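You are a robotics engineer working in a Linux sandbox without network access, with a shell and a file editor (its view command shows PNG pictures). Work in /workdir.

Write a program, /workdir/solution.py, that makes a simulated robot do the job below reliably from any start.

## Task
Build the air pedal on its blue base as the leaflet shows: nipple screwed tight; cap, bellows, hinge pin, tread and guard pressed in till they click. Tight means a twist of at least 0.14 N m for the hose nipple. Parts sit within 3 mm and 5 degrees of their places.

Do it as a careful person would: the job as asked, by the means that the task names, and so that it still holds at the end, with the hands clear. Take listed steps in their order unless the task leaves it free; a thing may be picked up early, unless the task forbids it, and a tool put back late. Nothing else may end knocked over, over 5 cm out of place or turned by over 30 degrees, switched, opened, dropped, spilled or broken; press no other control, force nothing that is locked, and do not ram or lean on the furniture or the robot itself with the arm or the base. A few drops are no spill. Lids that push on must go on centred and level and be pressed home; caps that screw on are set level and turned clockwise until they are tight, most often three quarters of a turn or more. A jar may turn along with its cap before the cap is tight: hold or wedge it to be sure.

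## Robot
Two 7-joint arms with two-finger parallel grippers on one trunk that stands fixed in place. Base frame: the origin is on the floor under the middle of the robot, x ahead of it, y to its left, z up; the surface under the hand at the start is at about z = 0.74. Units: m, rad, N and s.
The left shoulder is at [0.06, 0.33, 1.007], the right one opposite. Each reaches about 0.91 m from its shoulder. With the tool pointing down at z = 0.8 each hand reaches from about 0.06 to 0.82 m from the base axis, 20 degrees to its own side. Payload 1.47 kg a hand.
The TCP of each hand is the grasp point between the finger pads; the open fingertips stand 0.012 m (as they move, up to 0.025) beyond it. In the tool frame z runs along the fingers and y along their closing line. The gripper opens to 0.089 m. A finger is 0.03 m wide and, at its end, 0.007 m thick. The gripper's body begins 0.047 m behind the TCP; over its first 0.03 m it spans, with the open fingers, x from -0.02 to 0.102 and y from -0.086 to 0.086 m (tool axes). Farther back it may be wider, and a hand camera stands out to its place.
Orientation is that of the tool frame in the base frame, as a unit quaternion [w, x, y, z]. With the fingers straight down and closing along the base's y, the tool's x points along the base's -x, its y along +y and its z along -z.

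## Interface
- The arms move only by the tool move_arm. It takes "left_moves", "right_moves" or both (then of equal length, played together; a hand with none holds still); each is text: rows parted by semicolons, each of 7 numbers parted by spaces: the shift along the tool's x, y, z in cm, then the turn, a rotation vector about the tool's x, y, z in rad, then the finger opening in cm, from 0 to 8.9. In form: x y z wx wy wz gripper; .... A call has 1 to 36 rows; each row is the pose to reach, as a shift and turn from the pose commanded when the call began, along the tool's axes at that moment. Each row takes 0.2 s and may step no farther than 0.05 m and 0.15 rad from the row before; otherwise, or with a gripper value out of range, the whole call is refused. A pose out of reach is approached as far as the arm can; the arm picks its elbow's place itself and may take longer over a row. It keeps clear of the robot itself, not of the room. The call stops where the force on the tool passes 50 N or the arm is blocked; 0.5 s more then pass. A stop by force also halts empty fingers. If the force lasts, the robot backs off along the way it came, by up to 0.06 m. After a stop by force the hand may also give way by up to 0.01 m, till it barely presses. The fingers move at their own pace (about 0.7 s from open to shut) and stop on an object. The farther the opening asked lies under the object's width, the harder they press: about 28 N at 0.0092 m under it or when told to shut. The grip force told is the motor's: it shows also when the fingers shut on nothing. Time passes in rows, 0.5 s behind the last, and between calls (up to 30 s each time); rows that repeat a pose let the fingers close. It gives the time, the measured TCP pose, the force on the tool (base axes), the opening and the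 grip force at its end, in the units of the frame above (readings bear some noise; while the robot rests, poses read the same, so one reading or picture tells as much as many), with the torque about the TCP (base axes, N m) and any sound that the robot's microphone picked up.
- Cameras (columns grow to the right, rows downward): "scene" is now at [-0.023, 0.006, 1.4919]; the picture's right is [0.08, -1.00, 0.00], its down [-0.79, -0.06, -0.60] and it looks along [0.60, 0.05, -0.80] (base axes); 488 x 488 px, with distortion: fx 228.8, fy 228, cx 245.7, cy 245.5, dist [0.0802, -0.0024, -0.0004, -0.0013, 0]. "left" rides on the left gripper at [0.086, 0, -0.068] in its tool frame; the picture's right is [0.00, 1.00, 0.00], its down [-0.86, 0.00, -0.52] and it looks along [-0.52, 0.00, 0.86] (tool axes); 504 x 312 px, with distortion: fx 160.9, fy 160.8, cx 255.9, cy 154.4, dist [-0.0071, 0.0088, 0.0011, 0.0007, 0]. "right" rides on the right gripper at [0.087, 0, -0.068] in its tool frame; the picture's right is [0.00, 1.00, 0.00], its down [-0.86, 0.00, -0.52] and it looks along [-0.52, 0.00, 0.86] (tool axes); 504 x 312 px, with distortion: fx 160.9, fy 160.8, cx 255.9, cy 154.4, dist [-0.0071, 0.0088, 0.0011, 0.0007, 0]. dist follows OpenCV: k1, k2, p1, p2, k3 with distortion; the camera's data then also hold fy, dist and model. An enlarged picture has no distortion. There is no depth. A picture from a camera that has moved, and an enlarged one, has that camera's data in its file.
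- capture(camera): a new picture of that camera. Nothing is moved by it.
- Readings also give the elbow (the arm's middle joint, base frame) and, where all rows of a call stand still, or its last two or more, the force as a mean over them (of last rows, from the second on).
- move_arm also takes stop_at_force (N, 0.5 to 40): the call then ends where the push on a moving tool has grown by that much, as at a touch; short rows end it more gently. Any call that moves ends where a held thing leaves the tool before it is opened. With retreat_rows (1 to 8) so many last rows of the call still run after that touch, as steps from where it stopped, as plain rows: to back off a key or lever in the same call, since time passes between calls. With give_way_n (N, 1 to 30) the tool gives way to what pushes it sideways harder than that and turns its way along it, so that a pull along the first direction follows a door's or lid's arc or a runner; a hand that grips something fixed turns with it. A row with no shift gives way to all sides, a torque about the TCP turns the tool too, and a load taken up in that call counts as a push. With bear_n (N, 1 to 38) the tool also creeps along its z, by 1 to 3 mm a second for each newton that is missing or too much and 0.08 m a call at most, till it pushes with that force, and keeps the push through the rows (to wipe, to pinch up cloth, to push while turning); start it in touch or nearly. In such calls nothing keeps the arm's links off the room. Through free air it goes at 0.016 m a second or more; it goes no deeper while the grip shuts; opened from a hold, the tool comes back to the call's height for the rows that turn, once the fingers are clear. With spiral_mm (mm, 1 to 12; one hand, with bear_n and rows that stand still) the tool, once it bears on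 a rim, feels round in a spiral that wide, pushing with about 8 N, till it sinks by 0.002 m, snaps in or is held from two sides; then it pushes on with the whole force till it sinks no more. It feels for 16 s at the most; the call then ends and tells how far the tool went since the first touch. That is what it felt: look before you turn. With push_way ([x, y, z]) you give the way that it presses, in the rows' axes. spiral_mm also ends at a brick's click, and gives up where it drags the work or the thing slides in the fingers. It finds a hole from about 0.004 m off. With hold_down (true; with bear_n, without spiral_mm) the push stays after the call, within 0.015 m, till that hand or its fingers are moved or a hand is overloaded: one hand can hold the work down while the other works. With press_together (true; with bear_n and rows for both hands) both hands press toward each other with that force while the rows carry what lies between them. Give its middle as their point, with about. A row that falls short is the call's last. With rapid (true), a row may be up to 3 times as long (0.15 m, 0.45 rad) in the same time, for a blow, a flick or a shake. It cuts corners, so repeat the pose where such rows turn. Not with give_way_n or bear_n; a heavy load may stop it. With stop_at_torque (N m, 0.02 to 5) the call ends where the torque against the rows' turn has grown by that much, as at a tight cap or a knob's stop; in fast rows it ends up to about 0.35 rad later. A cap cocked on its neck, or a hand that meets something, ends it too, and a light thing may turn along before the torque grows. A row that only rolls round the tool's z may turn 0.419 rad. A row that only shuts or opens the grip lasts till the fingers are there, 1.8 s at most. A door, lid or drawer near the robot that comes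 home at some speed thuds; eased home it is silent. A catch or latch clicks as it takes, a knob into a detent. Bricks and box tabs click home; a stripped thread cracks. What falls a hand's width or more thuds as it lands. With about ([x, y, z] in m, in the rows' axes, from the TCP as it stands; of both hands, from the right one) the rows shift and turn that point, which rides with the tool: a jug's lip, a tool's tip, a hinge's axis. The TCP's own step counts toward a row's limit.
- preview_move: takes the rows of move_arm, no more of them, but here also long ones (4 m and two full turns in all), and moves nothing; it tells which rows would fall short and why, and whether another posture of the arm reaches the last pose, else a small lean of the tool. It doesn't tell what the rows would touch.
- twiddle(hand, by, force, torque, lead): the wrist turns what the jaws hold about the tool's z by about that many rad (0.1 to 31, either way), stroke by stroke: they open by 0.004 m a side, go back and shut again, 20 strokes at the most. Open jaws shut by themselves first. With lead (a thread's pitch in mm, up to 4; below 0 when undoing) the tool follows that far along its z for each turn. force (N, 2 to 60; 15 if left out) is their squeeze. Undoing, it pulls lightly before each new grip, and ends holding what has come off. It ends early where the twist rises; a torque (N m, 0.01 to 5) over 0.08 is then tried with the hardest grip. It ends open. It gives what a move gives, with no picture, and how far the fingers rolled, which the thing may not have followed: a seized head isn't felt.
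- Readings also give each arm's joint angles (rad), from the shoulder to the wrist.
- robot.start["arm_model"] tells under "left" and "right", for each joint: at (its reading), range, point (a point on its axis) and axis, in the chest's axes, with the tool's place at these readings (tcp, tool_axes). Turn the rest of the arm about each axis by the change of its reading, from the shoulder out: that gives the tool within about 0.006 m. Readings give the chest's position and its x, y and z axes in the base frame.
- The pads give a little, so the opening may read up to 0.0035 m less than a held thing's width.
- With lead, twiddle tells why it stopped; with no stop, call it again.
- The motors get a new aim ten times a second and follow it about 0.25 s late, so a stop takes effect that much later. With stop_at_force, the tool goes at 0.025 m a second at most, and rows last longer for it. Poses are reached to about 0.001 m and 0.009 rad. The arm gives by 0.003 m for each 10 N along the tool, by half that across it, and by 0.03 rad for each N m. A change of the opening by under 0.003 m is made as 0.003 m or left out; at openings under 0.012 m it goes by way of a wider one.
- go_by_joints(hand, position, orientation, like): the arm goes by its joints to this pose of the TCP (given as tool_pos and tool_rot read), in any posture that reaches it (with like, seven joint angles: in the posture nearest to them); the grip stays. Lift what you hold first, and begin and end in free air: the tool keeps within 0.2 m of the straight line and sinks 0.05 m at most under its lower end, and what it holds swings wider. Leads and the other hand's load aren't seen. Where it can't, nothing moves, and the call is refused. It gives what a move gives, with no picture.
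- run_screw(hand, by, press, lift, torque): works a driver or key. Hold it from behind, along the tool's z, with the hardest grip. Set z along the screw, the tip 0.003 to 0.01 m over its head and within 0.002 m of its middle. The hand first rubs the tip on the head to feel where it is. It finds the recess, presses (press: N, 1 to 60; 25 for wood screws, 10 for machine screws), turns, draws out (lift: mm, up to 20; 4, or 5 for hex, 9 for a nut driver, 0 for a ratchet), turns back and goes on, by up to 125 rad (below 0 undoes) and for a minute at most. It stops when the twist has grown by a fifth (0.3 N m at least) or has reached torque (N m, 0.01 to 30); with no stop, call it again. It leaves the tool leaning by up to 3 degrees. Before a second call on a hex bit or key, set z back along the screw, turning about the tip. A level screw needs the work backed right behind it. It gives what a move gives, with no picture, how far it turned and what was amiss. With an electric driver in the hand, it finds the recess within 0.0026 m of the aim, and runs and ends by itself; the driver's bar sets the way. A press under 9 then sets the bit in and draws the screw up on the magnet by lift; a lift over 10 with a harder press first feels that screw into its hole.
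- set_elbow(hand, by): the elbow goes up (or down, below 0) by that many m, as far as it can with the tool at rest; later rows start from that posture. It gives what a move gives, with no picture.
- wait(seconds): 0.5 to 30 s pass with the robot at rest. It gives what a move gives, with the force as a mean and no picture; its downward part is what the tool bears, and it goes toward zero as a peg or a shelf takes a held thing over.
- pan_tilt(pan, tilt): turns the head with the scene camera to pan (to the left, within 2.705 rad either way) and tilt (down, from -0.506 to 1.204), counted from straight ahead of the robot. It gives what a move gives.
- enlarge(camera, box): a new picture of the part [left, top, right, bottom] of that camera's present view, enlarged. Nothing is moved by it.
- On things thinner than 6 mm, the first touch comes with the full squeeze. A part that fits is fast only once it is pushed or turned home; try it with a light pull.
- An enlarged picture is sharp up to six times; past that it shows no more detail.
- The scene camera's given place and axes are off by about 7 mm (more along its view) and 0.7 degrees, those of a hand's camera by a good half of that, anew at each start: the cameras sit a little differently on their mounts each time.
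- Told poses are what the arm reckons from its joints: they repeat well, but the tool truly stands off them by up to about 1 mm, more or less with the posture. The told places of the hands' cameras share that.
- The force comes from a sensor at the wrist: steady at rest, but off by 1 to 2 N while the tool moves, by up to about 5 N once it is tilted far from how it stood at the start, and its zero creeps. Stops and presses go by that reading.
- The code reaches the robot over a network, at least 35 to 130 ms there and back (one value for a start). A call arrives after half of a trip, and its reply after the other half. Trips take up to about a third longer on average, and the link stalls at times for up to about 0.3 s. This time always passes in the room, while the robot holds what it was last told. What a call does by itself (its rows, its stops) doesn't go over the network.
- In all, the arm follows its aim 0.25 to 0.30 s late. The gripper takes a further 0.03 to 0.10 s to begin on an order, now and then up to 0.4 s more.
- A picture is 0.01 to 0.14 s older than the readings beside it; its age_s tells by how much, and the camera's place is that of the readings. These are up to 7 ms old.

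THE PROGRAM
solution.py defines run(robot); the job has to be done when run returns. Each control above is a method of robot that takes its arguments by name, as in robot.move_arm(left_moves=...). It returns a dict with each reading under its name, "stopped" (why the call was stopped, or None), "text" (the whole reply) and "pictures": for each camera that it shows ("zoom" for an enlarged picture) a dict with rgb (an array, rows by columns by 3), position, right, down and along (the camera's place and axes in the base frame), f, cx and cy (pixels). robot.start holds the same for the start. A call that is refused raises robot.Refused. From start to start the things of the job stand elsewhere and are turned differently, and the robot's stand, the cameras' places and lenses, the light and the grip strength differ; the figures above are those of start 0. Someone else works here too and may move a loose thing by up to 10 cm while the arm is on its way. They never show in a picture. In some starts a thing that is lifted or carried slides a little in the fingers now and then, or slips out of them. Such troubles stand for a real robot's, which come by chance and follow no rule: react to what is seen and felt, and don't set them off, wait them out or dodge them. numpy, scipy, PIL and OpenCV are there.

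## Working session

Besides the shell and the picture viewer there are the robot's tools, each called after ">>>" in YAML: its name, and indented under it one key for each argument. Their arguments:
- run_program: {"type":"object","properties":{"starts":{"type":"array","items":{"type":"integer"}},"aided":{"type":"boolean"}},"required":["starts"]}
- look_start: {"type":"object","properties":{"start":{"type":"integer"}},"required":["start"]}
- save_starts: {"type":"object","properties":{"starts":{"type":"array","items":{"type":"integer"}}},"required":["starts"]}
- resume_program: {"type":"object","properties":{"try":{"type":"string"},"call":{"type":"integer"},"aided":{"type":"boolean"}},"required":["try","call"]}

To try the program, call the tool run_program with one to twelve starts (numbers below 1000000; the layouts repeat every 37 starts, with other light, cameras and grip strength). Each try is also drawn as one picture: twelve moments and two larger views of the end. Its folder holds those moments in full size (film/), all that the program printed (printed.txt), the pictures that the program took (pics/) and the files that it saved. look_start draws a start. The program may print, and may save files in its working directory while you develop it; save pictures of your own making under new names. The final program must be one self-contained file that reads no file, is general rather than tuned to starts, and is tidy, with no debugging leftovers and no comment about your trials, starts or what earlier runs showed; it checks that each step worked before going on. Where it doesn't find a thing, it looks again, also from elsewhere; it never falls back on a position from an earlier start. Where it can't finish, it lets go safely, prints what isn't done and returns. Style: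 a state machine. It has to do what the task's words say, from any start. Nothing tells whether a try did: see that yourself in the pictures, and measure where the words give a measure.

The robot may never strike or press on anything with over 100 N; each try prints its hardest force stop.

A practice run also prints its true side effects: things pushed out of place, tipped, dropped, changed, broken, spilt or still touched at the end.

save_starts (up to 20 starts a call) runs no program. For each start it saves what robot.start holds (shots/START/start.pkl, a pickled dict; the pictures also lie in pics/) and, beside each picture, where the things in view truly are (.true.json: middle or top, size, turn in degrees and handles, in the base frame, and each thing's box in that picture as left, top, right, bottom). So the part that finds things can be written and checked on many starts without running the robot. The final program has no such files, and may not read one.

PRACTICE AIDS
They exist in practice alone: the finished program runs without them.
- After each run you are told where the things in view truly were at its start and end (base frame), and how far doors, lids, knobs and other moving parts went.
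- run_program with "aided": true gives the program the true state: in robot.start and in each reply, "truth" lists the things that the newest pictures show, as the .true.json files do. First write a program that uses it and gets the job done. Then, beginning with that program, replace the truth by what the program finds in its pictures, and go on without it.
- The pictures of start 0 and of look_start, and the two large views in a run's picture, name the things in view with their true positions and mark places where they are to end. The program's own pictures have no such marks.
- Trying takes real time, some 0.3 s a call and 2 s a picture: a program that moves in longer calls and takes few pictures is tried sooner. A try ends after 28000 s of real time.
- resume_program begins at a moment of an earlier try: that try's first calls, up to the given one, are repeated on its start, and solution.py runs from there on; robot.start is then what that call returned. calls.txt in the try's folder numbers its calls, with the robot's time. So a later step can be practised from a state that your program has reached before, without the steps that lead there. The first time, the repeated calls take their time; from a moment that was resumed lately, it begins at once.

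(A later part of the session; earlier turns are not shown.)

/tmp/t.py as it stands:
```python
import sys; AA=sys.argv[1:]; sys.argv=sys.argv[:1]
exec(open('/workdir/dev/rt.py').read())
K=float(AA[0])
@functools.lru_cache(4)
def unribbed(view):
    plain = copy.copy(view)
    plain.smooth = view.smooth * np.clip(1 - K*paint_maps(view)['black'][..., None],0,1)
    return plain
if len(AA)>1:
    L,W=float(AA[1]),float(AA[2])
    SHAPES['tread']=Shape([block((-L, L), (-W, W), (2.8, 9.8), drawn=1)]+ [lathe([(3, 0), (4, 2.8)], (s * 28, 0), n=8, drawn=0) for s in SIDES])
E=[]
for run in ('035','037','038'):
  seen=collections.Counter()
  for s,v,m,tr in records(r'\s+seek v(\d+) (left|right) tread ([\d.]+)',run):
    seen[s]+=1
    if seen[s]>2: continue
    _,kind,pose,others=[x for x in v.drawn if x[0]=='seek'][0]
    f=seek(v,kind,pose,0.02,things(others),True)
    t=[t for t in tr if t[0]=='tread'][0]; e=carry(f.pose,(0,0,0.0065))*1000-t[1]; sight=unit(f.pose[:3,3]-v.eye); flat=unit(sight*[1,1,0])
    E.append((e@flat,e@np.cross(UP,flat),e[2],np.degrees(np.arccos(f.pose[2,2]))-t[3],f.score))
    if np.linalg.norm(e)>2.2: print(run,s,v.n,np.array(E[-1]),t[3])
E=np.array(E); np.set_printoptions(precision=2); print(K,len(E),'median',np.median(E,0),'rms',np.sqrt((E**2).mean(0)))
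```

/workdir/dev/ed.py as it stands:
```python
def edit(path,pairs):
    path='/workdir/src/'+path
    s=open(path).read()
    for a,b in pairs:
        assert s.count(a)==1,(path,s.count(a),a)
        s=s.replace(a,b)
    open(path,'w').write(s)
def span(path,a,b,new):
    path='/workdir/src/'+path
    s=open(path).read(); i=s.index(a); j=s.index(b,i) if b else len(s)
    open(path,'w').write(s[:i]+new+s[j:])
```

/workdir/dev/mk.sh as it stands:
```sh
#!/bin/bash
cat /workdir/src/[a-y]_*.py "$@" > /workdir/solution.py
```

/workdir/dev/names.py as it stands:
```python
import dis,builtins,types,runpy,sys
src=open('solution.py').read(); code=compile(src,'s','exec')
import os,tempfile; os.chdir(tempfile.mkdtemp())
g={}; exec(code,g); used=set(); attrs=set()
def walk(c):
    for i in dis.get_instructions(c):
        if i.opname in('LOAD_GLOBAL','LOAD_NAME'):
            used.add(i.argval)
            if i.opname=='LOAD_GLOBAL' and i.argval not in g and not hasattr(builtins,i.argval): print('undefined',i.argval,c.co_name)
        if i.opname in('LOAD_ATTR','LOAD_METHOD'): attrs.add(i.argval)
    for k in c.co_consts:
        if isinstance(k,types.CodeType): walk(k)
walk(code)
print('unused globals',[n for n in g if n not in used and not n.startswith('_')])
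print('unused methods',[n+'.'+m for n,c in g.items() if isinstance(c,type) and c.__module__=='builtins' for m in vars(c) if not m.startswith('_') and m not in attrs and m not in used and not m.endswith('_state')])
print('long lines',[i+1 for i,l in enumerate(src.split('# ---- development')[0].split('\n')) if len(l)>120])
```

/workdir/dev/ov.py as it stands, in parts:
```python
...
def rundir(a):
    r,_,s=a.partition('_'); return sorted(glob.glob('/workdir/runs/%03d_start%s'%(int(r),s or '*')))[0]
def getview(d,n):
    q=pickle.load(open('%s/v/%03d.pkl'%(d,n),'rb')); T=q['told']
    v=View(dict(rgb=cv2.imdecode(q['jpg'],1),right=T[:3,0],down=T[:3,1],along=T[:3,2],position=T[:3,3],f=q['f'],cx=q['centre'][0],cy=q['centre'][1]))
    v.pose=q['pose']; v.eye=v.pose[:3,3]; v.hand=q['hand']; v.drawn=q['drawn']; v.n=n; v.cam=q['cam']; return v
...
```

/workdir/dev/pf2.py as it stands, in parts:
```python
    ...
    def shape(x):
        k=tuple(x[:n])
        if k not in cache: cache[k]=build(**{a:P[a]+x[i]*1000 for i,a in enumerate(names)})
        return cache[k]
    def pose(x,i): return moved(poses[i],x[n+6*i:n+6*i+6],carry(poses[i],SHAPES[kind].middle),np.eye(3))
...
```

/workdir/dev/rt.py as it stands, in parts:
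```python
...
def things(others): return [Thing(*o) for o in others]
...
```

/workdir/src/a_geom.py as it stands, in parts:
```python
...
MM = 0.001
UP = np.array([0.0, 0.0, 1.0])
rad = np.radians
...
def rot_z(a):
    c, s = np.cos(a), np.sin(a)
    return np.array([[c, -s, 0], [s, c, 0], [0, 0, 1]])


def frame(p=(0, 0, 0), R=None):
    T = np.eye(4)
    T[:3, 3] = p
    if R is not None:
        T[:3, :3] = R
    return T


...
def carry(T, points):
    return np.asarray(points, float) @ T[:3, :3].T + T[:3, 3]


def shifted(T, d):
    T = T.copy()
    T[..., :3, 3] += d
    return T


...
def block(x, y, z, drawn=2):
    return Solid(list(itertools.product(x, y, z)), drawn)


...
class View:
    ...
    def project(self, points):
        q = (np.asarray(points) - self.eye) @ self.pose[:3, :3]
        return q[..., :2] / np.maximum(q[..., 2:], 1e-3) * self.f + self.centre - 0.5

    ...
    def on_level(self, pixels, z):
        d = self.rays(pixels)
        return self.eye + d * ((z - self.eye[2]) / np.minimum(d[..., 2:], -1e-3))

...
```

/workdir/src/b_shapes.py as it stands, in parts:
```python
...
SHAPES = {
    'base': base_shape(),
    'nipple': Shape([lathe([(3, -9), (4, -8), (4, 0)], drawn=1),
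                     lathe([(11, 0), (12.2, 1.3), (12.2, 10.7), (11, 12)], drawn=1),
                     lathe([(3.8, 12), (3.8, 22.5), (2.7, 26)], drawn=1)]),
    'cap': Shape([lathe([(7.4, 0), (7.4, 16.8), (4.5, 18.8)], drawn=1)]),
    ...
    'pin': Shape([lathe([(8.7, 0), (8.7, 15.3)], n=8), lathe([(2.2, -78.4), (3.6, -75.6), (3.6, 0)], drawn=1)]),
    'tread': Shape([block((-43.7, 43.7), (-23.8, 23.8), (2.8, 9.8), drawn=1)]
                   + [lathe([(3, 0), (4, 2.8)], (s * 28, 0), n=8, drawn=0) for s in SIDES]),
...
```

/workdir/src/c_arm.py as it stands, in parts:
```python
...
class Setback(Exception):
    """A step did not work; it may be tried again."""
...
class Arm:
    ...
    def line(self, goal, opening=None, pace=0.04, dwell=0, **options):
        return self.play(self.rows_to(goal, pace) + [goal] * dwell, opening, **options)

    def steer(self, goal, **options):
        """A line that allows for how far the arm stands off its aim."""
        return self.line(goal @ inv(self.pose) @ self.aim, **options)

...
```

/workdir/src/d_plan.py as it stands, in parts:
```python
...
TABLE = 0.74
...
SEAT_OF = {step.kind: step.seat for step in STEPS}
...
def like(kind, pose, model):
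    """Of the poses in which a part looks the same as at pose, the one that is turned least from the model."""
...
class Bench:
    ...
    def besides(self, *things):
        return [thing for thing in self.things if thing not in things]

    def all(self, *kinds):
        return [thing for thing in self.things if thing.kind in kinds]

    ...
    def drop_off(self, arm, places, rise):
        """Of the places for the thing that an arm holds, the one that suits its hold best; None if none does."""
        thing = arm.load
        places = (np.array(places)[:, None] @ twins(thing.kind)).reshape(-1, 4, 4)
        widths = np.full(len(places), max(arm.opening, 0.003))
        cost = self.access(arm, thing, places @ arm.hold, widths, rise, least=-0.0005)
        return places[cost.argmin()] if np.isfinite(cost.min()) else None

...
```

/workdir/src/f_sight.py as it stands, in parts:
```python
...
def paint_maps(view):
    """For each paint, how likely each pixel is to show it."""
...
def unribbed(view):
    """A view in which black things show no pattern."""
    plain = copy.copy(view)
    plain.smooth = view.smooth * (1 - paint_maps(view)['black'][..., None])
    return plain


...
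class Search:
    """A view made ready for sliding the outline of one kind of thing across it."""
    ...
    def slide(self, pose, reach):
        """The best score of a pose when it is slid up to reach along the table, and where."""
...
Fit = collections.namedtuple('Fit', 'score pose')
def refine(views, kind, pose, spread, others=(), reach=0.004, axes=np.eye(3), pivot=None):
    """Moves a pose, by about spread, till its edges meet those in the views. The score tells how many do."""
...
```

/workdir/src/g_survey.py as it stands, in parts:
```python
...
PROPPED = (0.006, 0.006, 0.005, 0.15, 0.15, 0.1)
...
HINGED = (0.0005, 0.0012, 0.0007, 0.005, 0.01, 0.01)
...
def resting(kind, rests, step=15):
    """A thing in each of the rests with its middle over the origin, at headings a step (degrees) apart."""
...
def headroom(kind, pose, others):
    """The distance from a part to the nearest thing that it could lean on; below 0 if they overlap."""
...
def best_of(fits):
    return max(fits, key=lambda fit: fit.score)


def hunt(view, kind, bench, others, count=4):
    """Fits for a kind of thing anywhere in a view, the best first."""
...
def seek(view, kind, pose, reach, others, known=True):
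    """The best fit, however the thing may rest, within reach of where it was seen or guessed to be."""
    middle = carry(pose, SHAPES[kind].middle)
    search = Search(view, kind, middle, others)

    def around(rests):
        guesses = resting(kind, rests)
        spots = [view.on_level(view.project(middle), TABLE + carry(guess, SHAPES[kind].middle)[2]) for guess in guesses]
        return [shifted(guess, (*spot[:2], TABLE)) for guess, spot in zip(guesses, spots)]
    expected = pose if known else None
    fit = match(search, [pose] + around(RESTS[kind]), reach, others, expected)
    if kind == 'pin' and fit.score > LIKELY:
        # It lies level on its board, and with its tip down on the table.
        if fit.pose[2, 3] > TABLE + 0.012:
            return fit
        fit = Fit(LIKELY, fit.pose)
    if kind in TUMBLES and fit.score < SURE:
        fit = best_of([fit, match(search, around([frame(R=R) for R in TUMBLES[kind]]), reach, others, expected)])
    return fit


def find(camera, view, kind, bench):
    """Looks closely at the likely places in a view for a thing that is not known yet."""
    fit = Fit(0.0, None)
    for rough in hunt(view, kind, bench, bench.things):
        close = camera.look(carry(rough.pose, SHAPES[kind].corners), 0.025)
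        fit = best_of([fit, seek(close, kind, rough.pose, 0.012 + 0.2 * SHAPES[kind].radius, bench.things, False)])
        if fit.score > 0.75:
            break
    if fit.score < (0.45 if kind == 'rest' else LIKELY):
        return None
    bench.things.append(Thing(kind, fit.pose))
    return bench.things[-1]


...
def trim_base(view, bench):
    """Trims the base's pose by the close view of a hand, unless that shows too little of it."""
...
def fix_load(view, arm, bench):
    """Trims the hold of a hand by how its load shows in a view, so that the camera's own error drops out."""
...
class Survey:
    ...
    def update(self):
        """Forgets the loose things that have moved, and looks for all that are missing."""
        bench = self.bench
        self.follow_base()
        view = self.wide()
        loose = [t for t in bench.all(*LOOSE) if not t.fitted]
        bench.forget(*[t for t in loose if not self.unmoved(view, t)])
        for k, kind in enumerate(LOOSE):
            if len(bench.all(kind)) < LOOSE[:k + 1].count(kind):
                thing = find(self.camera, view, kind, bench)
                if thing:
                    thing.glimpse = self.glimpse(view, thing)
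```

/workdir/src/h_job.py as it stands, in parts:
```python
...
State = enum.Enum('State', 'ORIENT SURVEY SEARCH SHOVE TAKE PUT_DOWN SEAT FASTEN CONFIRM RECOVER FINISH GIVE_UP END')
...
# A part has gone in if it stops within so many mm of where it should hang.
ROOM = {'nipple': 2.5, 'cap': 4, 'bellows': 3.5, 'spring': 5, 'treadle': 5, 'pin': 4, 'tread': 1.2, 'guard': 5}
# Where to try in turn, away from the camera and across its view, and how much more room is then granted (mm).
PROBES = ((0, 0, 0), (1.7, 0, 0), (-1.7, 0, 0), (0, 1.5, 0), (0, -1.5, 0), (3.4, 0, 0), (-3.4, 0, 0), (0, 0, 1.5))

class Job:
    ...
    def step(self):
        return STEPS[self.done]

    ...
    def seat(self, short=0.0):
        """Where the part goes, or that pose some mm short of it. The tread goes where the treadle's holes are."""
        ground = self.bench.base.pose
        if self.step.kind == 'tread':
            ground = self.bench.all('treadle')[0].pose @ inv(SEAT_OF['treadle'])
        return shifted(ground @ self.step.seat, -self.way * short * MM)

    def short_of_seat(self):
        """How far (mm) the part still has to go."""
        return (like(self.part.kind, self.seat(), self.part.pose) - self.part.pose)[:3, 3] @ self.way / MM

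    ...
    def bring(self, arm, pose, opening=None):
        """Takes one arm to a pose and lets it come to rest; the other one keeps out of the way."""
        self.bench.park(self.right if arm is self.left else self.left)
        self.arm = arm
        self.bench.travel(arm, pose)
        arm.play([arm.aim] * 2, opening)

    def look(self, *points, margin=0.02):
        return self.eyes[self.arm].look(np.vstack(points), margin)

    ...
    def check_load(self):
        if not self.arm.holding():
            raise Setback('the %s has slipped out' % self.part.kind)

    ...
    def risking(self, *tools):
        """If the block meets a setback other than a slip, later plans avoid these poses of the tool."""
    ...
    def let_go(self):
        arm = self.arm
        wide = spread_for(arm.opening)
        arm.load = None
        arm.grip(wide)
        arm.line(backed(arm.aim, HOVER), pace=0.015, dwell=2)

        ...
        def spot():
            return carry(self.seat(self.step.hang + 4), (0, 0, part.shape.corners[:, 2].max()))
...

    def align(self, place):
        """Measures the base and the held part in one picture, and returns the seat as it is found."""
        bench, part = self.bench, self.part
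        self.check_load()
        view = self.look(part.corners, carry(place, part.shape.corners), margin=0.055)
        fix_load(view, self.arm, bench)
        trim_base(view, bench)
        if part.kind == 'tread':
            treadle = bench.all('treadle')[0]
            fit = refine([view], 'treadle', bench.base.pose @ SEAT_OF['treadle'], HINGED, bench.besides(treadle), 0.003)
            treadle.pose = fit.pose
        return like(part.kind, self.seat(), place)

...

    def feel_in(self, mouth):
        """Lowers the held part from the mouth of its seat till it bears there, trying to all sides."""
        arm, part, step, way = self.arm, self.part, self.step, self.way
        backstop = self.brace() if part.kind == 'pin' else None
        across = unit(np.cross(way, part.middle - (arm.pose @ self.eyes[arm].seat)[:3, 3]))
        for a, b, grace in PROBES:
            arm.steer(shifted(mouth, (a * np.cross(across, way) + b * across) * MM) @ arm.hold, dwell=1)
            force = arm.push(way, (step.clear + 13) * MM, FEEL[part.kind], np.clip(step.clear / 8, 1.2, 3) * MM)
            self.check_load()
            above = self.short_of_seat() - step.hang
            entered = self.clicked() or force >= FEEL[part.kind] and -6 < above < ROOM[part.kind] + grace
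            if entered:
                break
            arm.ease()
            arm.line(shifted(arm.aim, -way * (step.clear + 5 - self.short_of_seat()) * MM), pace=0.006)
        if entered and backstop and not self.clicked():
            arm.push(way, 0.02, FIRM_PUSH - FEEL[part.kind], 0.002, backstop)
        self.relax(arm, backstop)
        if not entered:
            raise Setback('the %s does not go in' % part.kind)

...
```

```bash
cd /workdir && python3 - <<'E'
import sys; sys.path.insert(0,'dev')
from ed import *
edit('f_sight.py',[("view.smooth * (1 - paint_maps(view)['black'][..., None])","view.smooth * np.maximum(0, 1 - 1.5 * paint_maps(view)['black'][..., None])")])
edit('b_shapes.py',[("block((-43.7, 43.7), (-23.8, 23.8)","block((-43.9, 43.9), (-23.95, 23.95)")])
edit('g_survey.py',[("""    search = Search(view, kind, middle, others)

    def around(rests):
        guesses = resting(kind, rests)
        spots = [view.on_level(view.project(middle), TABLE + carry(guess, SHAPES[kind].middle)[2]) for guess in guesses]
        return [shifted(guess, (*spot[:2], TABLE)) for guess, spot in zip(guesses, spots)]
""","""    floor = max(TABLE, carry(pose, SHAPES[kind].corners)[:, 2].min())
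    search = Search(view, kind, middle, others)

    def around(rests):
        guesses = resting(kind, rests)
        spots = [view.on_level(view.project(middle), floor + carry(guess, SHAPES[kind].middle)[2]) for guess in guesses]
        return [shifted(guess, (*spot[:2], floor)) for guess, spot in zip(guesses, spots)]
""")])
edit('h_job.py',[("PROBES = ((0, 0, 0), (1.7, 0, 0), (-1.7, 0, 0), (0, 1.5, 0), (0, -1.5, 0), (3.4, 0, 0), (-3.4, 0, 0), (0, 0, 1.5))",
"PROBES = ((0, 0, 0), (0, 0, 0), (1.7, 0, 0), (-1.7, 0, 0), (0, 1.5, 0), (0, -1.5, 0), (3.4, 0, 0), (-3.4, 0, 0),\n          (0, 0, 1.5))")])
span('h_job.py',"    def align(self, place):","    def feel_in(self, mouth):",'''    def align(self):
        """Measures the base and the held part in one picture. Returns the part's pose at the mouth of its seat."""
        bench, part = self.bench, self.part
        self.check_load()
        view = self.look(part.corners, carry(self.seat(), part.shape.corners), margin=0.055)
        fix_load(view, self.arm, bench)
        trim_base(view, bench)
        if part.kind == 'tread':
            treadle = bench.all('treadle')[0]
            fit = refine([view], 'treadle', bench.base.pose @ SEAT_OF['treadle'], HINGED, bench.besides(treadle), 0.003)
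            treadle.pose = fit.pose
        return like(part.kind, self.seat(self.step.clear + 5), part.pose)

    def seat_state(self):
        """Carries the part over its seat, lines it up by eye, and feels it in."""
        bench, arm, part = self.bench, self.arm, self.part
        place = bench.drop_off(arm, [self.seat(self.step.hang)], self.rise)
        if place is None:
            return State.PUT_DOWN
        with self.risking(place @ arm.hold):
            self.bring(arm, shifted(place, self.rise + 0.04 * UP * (part.kind == 'pin')) @ arm.hold)
            mouth = self.align()
            for _ in range(3):
                if not arm.steer(mouth @ arm.hold, pace=0.008, dwell=2, stop_at_force=6):
                    raise Setback('something is in the way of the ' + part.kind)
                mouth = self.align()
                if np.linalg.norm(carry(mouth, part.shape.corners) - part.corners, axis=1).max() < 0.002:
                    break
            self.feel_in(mouth)
        self.let_go()
        part.fitted, self.fastenings = True, 0
        return State.CONFIRM

''')
edit('h_job.py',[("""            arm.line(shifted(arm.aim, -way * (step.clear + 5 - self.short_of_seat()) * MM), pace=0.006)
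""","""            arm.line(shifted(arm.aim, -way * (step.clear + 5 - self.short_of_seat()) * MM), pace=0.006, dwell=1)
            mouth = self.align()
""")])
E
python3 /tmp/t.py 1.5; python3 dev/rt.py load 038 | cut -c1-150
```

```text
035 2 102 [ 2.  -0.9 -0.5  0.1  1.2] 0.0
038 35 94 [-8.2  1.1  7.7  5.   1. ] 0.0
1.5 32 median [0.72 0.34 0.01 0.19 1.21] rms [1.76 0.65 1.42 0.97 1.19]
14 96 tread 0.58 [0.51, 0.61] moved 1.9 [ 1.   0.5 -0.5] tilt 0/1 -> [ 0.8 -0.1 -0.1] tilt 1/1
17 82 pin 0.61 [0.64, 0.69] moved 1.5 [ 0.2 -0.1  1.2] tilt 91/90 -> [0.2 0.1 0.4] tilt 90/90
35 30 nipple 0.45 [0.46] moved 0.0 [-0.5 -0.3 -0.7] tilt 0/1 -> [-0.5 -0.3 -0.7] tilt 0/1
35 75 pin 0.71 [0.69, 0.74] moved 1.8 [-1.7  1.2  1.3] tilt 91/90 -> [-1.7  1.3  0.4] tilt 90/90
35 82 tread 0.80 [0.64, 0.88] moved 2.5 [-3.9  0.2 -0.6] tilt 1/2 -> [-1.9  0.1 -0.4] tilt 2/2
35 83 tread 0.75 [0.61, 0.88] moved 3.7 [-5.1  1.1 -0.8] tilt 1/0 -> [-2.1  1.  -0.6] tilt 1/0
4 88 tread 0.45 [0.38, 0.49] moved 0.0 [-0.3 -0.5  0.6] tilt 1/1 -> [-0.3 -0.5  0.6] tilt 1/1
9 27 nipple 0.47 [0.47] moved 0.0 [ 0.1 -1.2  0.4] tilt 0/1 -> [ 0.1 -1.2  0.4] tilt 0/1
```

```bash
cd /workdir && python3 - <<'E'
import sys; sys.path.insert(0,'dev')
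from ed import *
edit('b_shapes.py',[("block((-43.9, 43.9), (-23.95, 23.95), (2.8, 9.8)","block((-43.7, 43.7), (-23.8, 23.8), (2.8, 10.5)")])
E
python3 /tmp/t.py 1.5 & python3 dev/rt.py seek tread 038 | grep scene | cut -c1-110 | head -20; wait; for s in 4 6 9 11 12 13 14 15 17 26; do grep -A70 'SEAT step 7' runs/038_start$s/log.txt | grep -m1 -A1 'push depth' | tr '\n' ' ' | cut -c1-150; echo; done
```

```text
038 35 94 [-1.2  1.8  9.9  6.9  1. ] 0.0
1.5 32 median [0.48 0.34 0.03 0.29 1.21] rms [0.85 0.71 1.81 1.34 1.19]
11 17 scene old 1.17 new 1.14 at [468.7 271.1 745. ] turn 0 tilt 0 |  ->  0.7s
12 19 scene old 1.12 new 1.11 at [521.8 220.7 745.3] turn 0 tilt 0 |  ->  0.6s
13 17 scene old 1.11 new 1.22 at [431.9 222.2 743.8] turn 1 tilt 4 |  ->  0.8s
14 17 scene old 1.22 new 1.18 at [382.1 230.2 745.1] turn 0 tilt 0 |  ->  0.8s
15 17 scene old 1.13 new 1.10 at [354.6 143.8 745.1] turn 0 tilt 0 |  ->  1.0s
17 20 scene old 1.15 new 1.20 at [439.6 277.3 755.9] turn 0 tilt 20 |  ->  1.8s
26 20 scene old 1.18 new 1.20 at [392.9 117.7 745.3] turn 0 tilt 0 |  ->  1.8s
35 20 scene old 1.07 new 1.10 at [458.6 199.7 745.3] turn 0 tilt 0 |  ->  1.8s
35 93 scene old 0.89 new 0.78 at [636.2  51.  797.1] turn 2 tilt 13 |  ->  5.0s
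4 19 scene old 1.08 new 1.16 at [498.4 187.7 754.6] turn 1 tilt 13 |  ->  1.9s
6 17 scene old 1.20 new 1.18 at [789.2 -49.3 745.2] turn 0 tilt 0 |  ->  1.1s
7 20 scene old 1.00 new 1.19 at [590.2 180.8 755.5] turn 9 tilt 18 |  ->  1.9s
9 17 scene old 1.11 new 1.09 at [666.8 225.3 748.7] turn 3 tilt 3 |  ->  0.9s
   push depth 16.0 limit 4 -> went 7.2 side [0.2 -0.6 0.0] force 4.8 clicks 1    short 1.5 off [0.2 -0.6 0.0][-0.0 -0.3 0.1] 

   push depth 16.0 limit 4 -> went 7.5 side [-0.1 0.0 0.0] force 4.2 clicks 2    short 1.0 off [-0.2 0.2 0.0][0.2 0.1 -0.1] 

   push depth 16.0 limit 4 -> went 7.0 side [0.3 -0.5 0.0] force 5.4 clicks 2    short 1.4 off [0.1 -0.4 -0.0][-0.4 0.1 -0.3] 

   push depth 16.0 limit 4 -> went 7.7 side [0.4 -1.2 0.0] force 4.4 clicks 2    short 0.6 off [0.2 -0.6 -0.0][-0.2 -0.0 0.1] 

   push depth 16.0 limit 4 -> went 6.7 side [-0.2 -0.2 0.0] force 4.1 clicks 3    short 1.3 off [0.2 -0.1 -0.0][0.2 -0.3 -0.1] 

   push depth 16.0 limit 4 -> went 6.4 side [-0.6 0.3 0.0] force 5.7 clicks 2    short 0.9 off [-0.5 0.4 -0.0][-0.1 -0.1 0.0] 

   push depth 16.0 limit 4 -> went 7.8 side [1.4 -0.7 0.0] force 5.6 clicks 1    short 0.4 off [1.0 -0.5 -0.0][0.1 -0.0 0.1] 

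   push depth 16.0 limit 4 -> went 7.6 side [-0.7 0.5 0.0] force 5.5 clicks 2    short 0.6 off [0.0 0.2 -0.0][-0.2 -0.0 0.1] 

   push depth 16.0 limit 4 -> went 6.5 side [-0.4 -0.5 0.0] force 4.7 clicks 3    short 1.4 off [-0.5 0.1 -0.0][0.1 0.0 -0.2] 

   push depth 16.0 limit 4 -> went 7.8 side [0.1 0.3 0.0] force 4.5 clicks 1    short 0.4 off [-0.4 0.0 0.0][0.1 0.0 -0.1] 
```

```bash
cd /workdir && cat > /tmp/t2.py <<'E'
import sys; sys.argv=sys.argv[:1]
exec(open('/workdir/dev/rt.py').read())
d=rundir('38_35')
for n in (93,94):
    v=getview(d,n); _,kind,pose,others=[x for x in v.drawn if x[0]=='seek'][0]; others=things(others)
    true=frame((0.635,0.052,0.7835),rot_z(rad(-1)))
    sight=v.eye-carry(true,SHAPES[kind].middle)
    print([round(headroom(kind,shifted(true,sight/sight[2]*(r-0.0435)),others)*1000) for r in np.arange(0,0.06,0.002)])
    f=refine([v],kind,true,PROPPED,others,0.005); print(f.score,Search(v,kind,true[:3,3],others).slide(f.pose,0)[0],f.pose[:3,3]*1000,np.degrees(np.arccos(f.pose[2,2])))
E
python3 /tmp/t2.py
```

```text
[-4, -3, -4, -5, -7, -9, -11, -13, -14, -12, -12, -14, -13, -14, -12, -10, -8, -6, -4, -2, -1, -1, 0, 2, 4, 6, 8, 10, 12, 14]
0.7600399664672202 0.9557346105575562 [634.1  51.6 784.4] 1.5353412790015386
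[-4, -3, -4, -5, -6, -5, -4, -4, -3, -4, -5, -6, -7, -8, -9, -10, -8, -6, -4, -2, -1, -1, 0, 2, 4, 6, 8, 10, 12, 14]
0.9718160583377939 1.2339519262313843 [634.4  51.9 783.9] 0.7044028730858528
```

```bash
cd /workdir && python3 - <<'E'
import sys; sys.path.insert(0,'dev')
from ed import *
edit('g_survey.py',[("""def find(camera, view, kind, bench):
    \"\"\"Looks closely at the likely places in a view for a thing that is not known yet.\"\"\"
    fit = Fit(0.0, None)
    for rough in hunt(view, kind, bench, bench.things):
        close = camera.look(carry(rough.pose, SHAPES[kind].corners), 0.025)
        fit = best_of([fit, seek(close, kind, rough.pose, 0.012 + 0.2 * SHAPES[kind].radius, bench.things, False)])
""","""def find(camera, view, kind, bench, left_at=()):
    \"\"\"Looks closely for a thing where a hand has left it, and at the likely places in a view.\"\"\"
    fit = Fit(0.0, None)
    for pose in [*left_at, *(rough.pose for rough in hunt(view, kind, bench, bench.things))]:
        close = camera.look(carry(pose, SHAPES[kind].corners), 0.025)
        fit = best_of([fit, seek(close, kind, pose, 0.012 + 0.2 * SHAPES[kind].radius, bench.things, False)])
"""),
("""                thing = find(self.camera, view, kind, bench)
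""","""                thing = find(self.camera, view, kind, bench, [t.pose for t in loose if t.kind == kind and not t.glimpse])
""")])
edit('h_job.py',[("'tread': 1.2,","'tread': 0.8,")])
E
cat > /tmp/t2.py <<'E'
import sys; sys.argv=sys.argv[:1]
exec(open('/workdir/dev/rt.py').read())
d=rundir('38_35')
for n in (93,94,98,99):
    v=getview(d,n); _,kind,pose,others=[x for x in v.drawn if x[0]=='seek'][0]; others=things(others)
    f=seek(v,kind,frame((0.628,0.054,0.782),rot_z(rad(-1))),0.02,others); print(f.score,f.pose[:3,3]*1000,np.degrees(np.arccos(f.pose[2,2])))
E
python3 /tmp/t2.py
```

```text
0.8707479197242564 [629.9  51.4 785.6] 5.338954865833909
1.0173513799226273 [634.4  51.8 784.1] 0.9468805010538681
0.7085241598471791 [630.7  44.1 785.6] 4.969672894673971
0.8943257384381776 [635.1  44.1 784.4] 0.8782215066247706
```

```bash
cd /workdir && bash dev/mk.sh dev/z_debug.py && python3 dev/names.py; wc -l src/*.py solution.py; cat dev/z_debug.py
```

```text
unused globals ['run']
unused methods []
long lines [338, 1315, 1676, 1807]
   353 src/a_geom.py
   122 src/b_shapes.py
   202 src/c_arm.py
   499 src/d_plan.py
    31 src/e_camera.py
   208 src/f_sight.py
   263 src/g_survey.py
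   487 src/h_job.py
  2287 solution.py
  4452 total


# ---- development only ----
import pickle as _pickle, time as _time, os as _os
np.set_printoptions(precision=4, suppress=True, linewidth=200)
_log = open('log.txt', 'w'); _n = [0]; _T0 = _time.time(); _truth = []; _calls = [0]
def L(*a):
    _log.write(' '.join(str(x) for x in a) + '\n'); _log.flush()
def _mm(v): return '[' + ' '.join('%.1f' % x for x in np.asarray(v) * 1000) + ']'
def _f(v, n=1): return '[' + ' '.join('%.*f' % (n, x) for x in v) + ']'
def _desc(T): return 'tilt %d yaw %d cam%s' % (np.degrees(angle(T[:3, 2], -UP)), np.degrees(heading(-T[:3, 0])), '^' if T[2, 0] > 0.01 else 'v')
def _diff(kind, a, b):
    m = SHAPES[kind].middle
    if kind in SEAT_OF: a = like(kind, a, b)
    return _mm(carry(a, m) - carry(b, m)) + _f(np.degrees(rotvec(a[:3, :3] @ b[:3, :3].T)))
def _extra(text): return ' | '.join(l for l in text.split('\n') if l and not l.startswith(('t:', 'left_', 'right_', 'chest', 'head', 'left joints', 'right joints')))[:200]
_order = Arm.order
def order(self, control, **k):
    _calls[0] += 1
    try: _order(self, control, **k)
    except Setback as e: L('      refused', e); raise
    rows = k.get(self.side + '_moves')
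    L('      %s %s %s p%s F%s M%s o%.1f/%.0f %s %s' % (self.text[:10].split('\n')[0], self.side[0], 'J' if 'like' in k else 'r%d' % (rows.count(';') + 1), _mm(self.pose[:3, 3]), _f(self.force), _f(self.torque, 2), self.opening * 1000, self.squeeze, 'STOP' if self.stopped else '', _extra(self.text)))
Arm.order = order
_push = Arm.push
def push(self, way, depth, limit, *a, **k):
    p = self.pose[:3, 3]; f = _push(self, way, depth, limit, *a, **k); d = self.pose[:3, 3] - p
    L('   push depth %.1f limit %d -> went %.1f side %s force %.1f clicks %d' % (depth * 1000, limit, d @ way * 1000, _mm(d - way * (d @ way)), f, self.clicks)); return f
Arm.push = push
_views = []
_look = Camera.look
def look(self, *a, **k):
    v = _look(self, *a, **k); v.n = len(_views); v.cam = self.name; v.drawn = []; _views.append(v)
    if len(_views) > 6: _flush(_views[-7]); _views[-7] = None
    return v
Camera.look = look
_os.makedirs('v', exist_ok=True)
def _flush(v):
    if v is None: return
    _pickle.dump(dict(jpg=cv2.imencode('.png', v.rgb)[1], told=v.told, pose=v.pose, f=v.f, centre=v.centre, hand=v.hand, cam=v.cam, drawn=v.drawn), open('v/%03d.pkl' % v.n, 'wb'))
def _draw(v, tag, kind, pose, others=()):
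    if pose is not None: v.drawn.append((tag, kind, pose.copy(), [(t.kind, t.pose.copy()) for t in others]))
_scores = []
_refine = refine
def refine(views, kind, pose, *a, **k):
    f = _refine(views, kind, pose, *a, **k); _scores.append(f.score)
    import sys as _s
    who = _s._getframe(1).f_code.co_name
    if who in ('take_state', 'sits', 'align'):
        L('   refine v%d %s %s %.2f %s' % (views[-1].n, who, kind, f.score, _diff(kind, f.pose, pose))); _draw(views[-1], who, kind, f.pose, a[1])
    return f
_seek = seek
def seek(view, kind, pose, reach, others, *a):
    f = _seek(view, kind, pose, reach, others, *a)
    L('   seek v%d %s %s %.2f %s' % (view.n, view.cam, kind, f.score, '' if f.pose is None else 'at ' + _mm(carry(f.pose, SHAPES[kind].middle)) + ' moved ' + _diff(kind, f.pose, pose))); _draw(view, 'seek', kind, f.pose, others); return f
_fix_base = fix_base
def fix_base(view, bench, *a):
    p = bench.base.pose; del _scores[:]
    try: _fix_base(view, bench, *a)
    finally:
        L('   base v%d %s %s at %s %.1f moved %s' % (view.n, view.cam, _f(_scores, 2), _mm(bench.base.pose[:3, 3]), np.degrees(heading(bench.base.pose[:3, 0])), _diff('base', bench.base.pose, p))); _draw(view, 'base', 'base', bench.base.pose, bench.besides(bench.base))
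_trim_base = trim_base
def trim_base(view, bench, *a):
    p = bench.base.pose; del _scores[:]
    try: _trim_base(view, bench, *a)
    finally:
        L('   base v%d %s %s at %s %.1f moved %s' % (view.n, view.cam, _f(_scores, 2), _mm(bench.base.pose[:3, 3]), np.degrees(heading(bench.base.pose[:3, 0])), _diff('base', bench.base.pose, p))); _draw(view, 'base', 'base', bench.base.pose, bench.besides(bench.base))
_fix_load = fix_load
def fix_load(view, arm, bench):
    p = arm.pose @ inv(arm.hold); del _scores[:]; t = arm.load
    try: _fix_load(view, arm, bench)
    finally:
        L('   load v%d %s %.2f/%.2f in tool %s' % (view.n, t.kind, _scores[0], max(_scores), _diff(t.kind, inv(arm.pose) @ t.pose, inv(arm.pose) @ p))); _draw(view, 'load', t.kind, t.pose, bench.besides(t))
_calibrate = calibrate
def calibrate(views, base, *a):
    m, f = _calibrate(views, base, *a); L('   calibrate %s %.2f mount %s%s base %s' % (views[0].cam, f.score, _mm(m[:3]), _f(np.degrees(m[3:]), 2), _mm(f.pose[:3, 3])))
    for v in views: _draw(v, 'cal', 'base', f.pose)
    return m, f
_choose = Job.choose
def choose(self):
    t, p = _choose(self); L('   plan %s %s cost %.2f w %.0f %s %s' % (t.kind, p.arm.side, p.cost, p.width * 1000, _desc(p.tool), '' if p.stopover is None else 'stopover ' + _mm(p.stopover[:3, 3]))); return t, p
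Job.choose = choose
_shove = Bench.shove
def shove(self, *a):
    s = _shove(self, *a); L('   shove', s and '%s %s %s' % (s[0].side, _desc(s[1]), _mm(s[2]))); return s
Bench.shove = shove
_short = Job.short_of_seat
def short(self):
    s = _short(self); L('   short %.1f off %s' % (s, _diff(self.part.kind, self.part.pose, self.seat(s)))); return s
Job.short_of_seat = short
_twist = Arm.twist
def twist(self, c):
    t = _twist(self, c); L('     twist %.3f' % t); return t
Arm.twist = twist
def _wrap(name):
    f = getattr(Job, name)
    def g(self):
        L('%s step %d %s  [calls %d views %d real %.0fs] %s' % (name[:-6].upper(), self.done, STEPS[self.done].kind if self.done < len(STEPS) else '', _calls[0], len(_views), _time.time() - _T0, self.arm.side[0] + ' ' + _desc(self.arm.pose)))
        _pickle.dump(dict(things=[(t.kind, t.pose, t.fitted) for t in self.bench.things]), open('v/state%03d_%s.pkl' % (len(_views), name), 'wb'))
        try: return f(self)
        except Setback as e: L('!! SETBACK', e); raise
    setattr(Job, name, g)
for _name in [n for n in dir(Job) if n.endswith('_state')]: _wrap(_name)
_KIND = {'pedal base': 'base', 'hose nipple': 'nipple', 'dust cap': 'cap', 'air bellows': 'bellows', 'return spring': 'spring', 'pedal treadle': 'treadle', 'hinge pin': 'pin', 'ribbed tread': 'tread', 'toe guard': 'guard'}
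_job = []
def _spy(robot):
    enlarge = robot.enlarge
    def spied(**k):
        r = enlarge(**k); j = _job[0]
        if r.get('truth') and j.done < len(STEPS) and k['camera'] != 'scene':
            for t in r['truth']:
                if _KIND.get(t['name']) in (STEPS[j.done].kind, 'base'): L('    ~ true', _KIND[t['name']], _mm(t['centre']), 'yaw', t['yaw'], 'tilt', t['tilt'], '' if not j.part or t['name'] == 'pedal base' else 'mine ' + _mm(j.part.middle))
        return r
    robot.enlarge = spied
def run(robot):
    _pickle.dump({k: v for k, v in robot.start.items() if k != 'pictures'}, open('start.pkl', 'wb'))
    _job.append(Job(robot))
    try: _spy(robot)
    except Exception as e: L('no spy', e)
    try: _job[0].run()
    finally:
        for v in _views: _flush(v)
```

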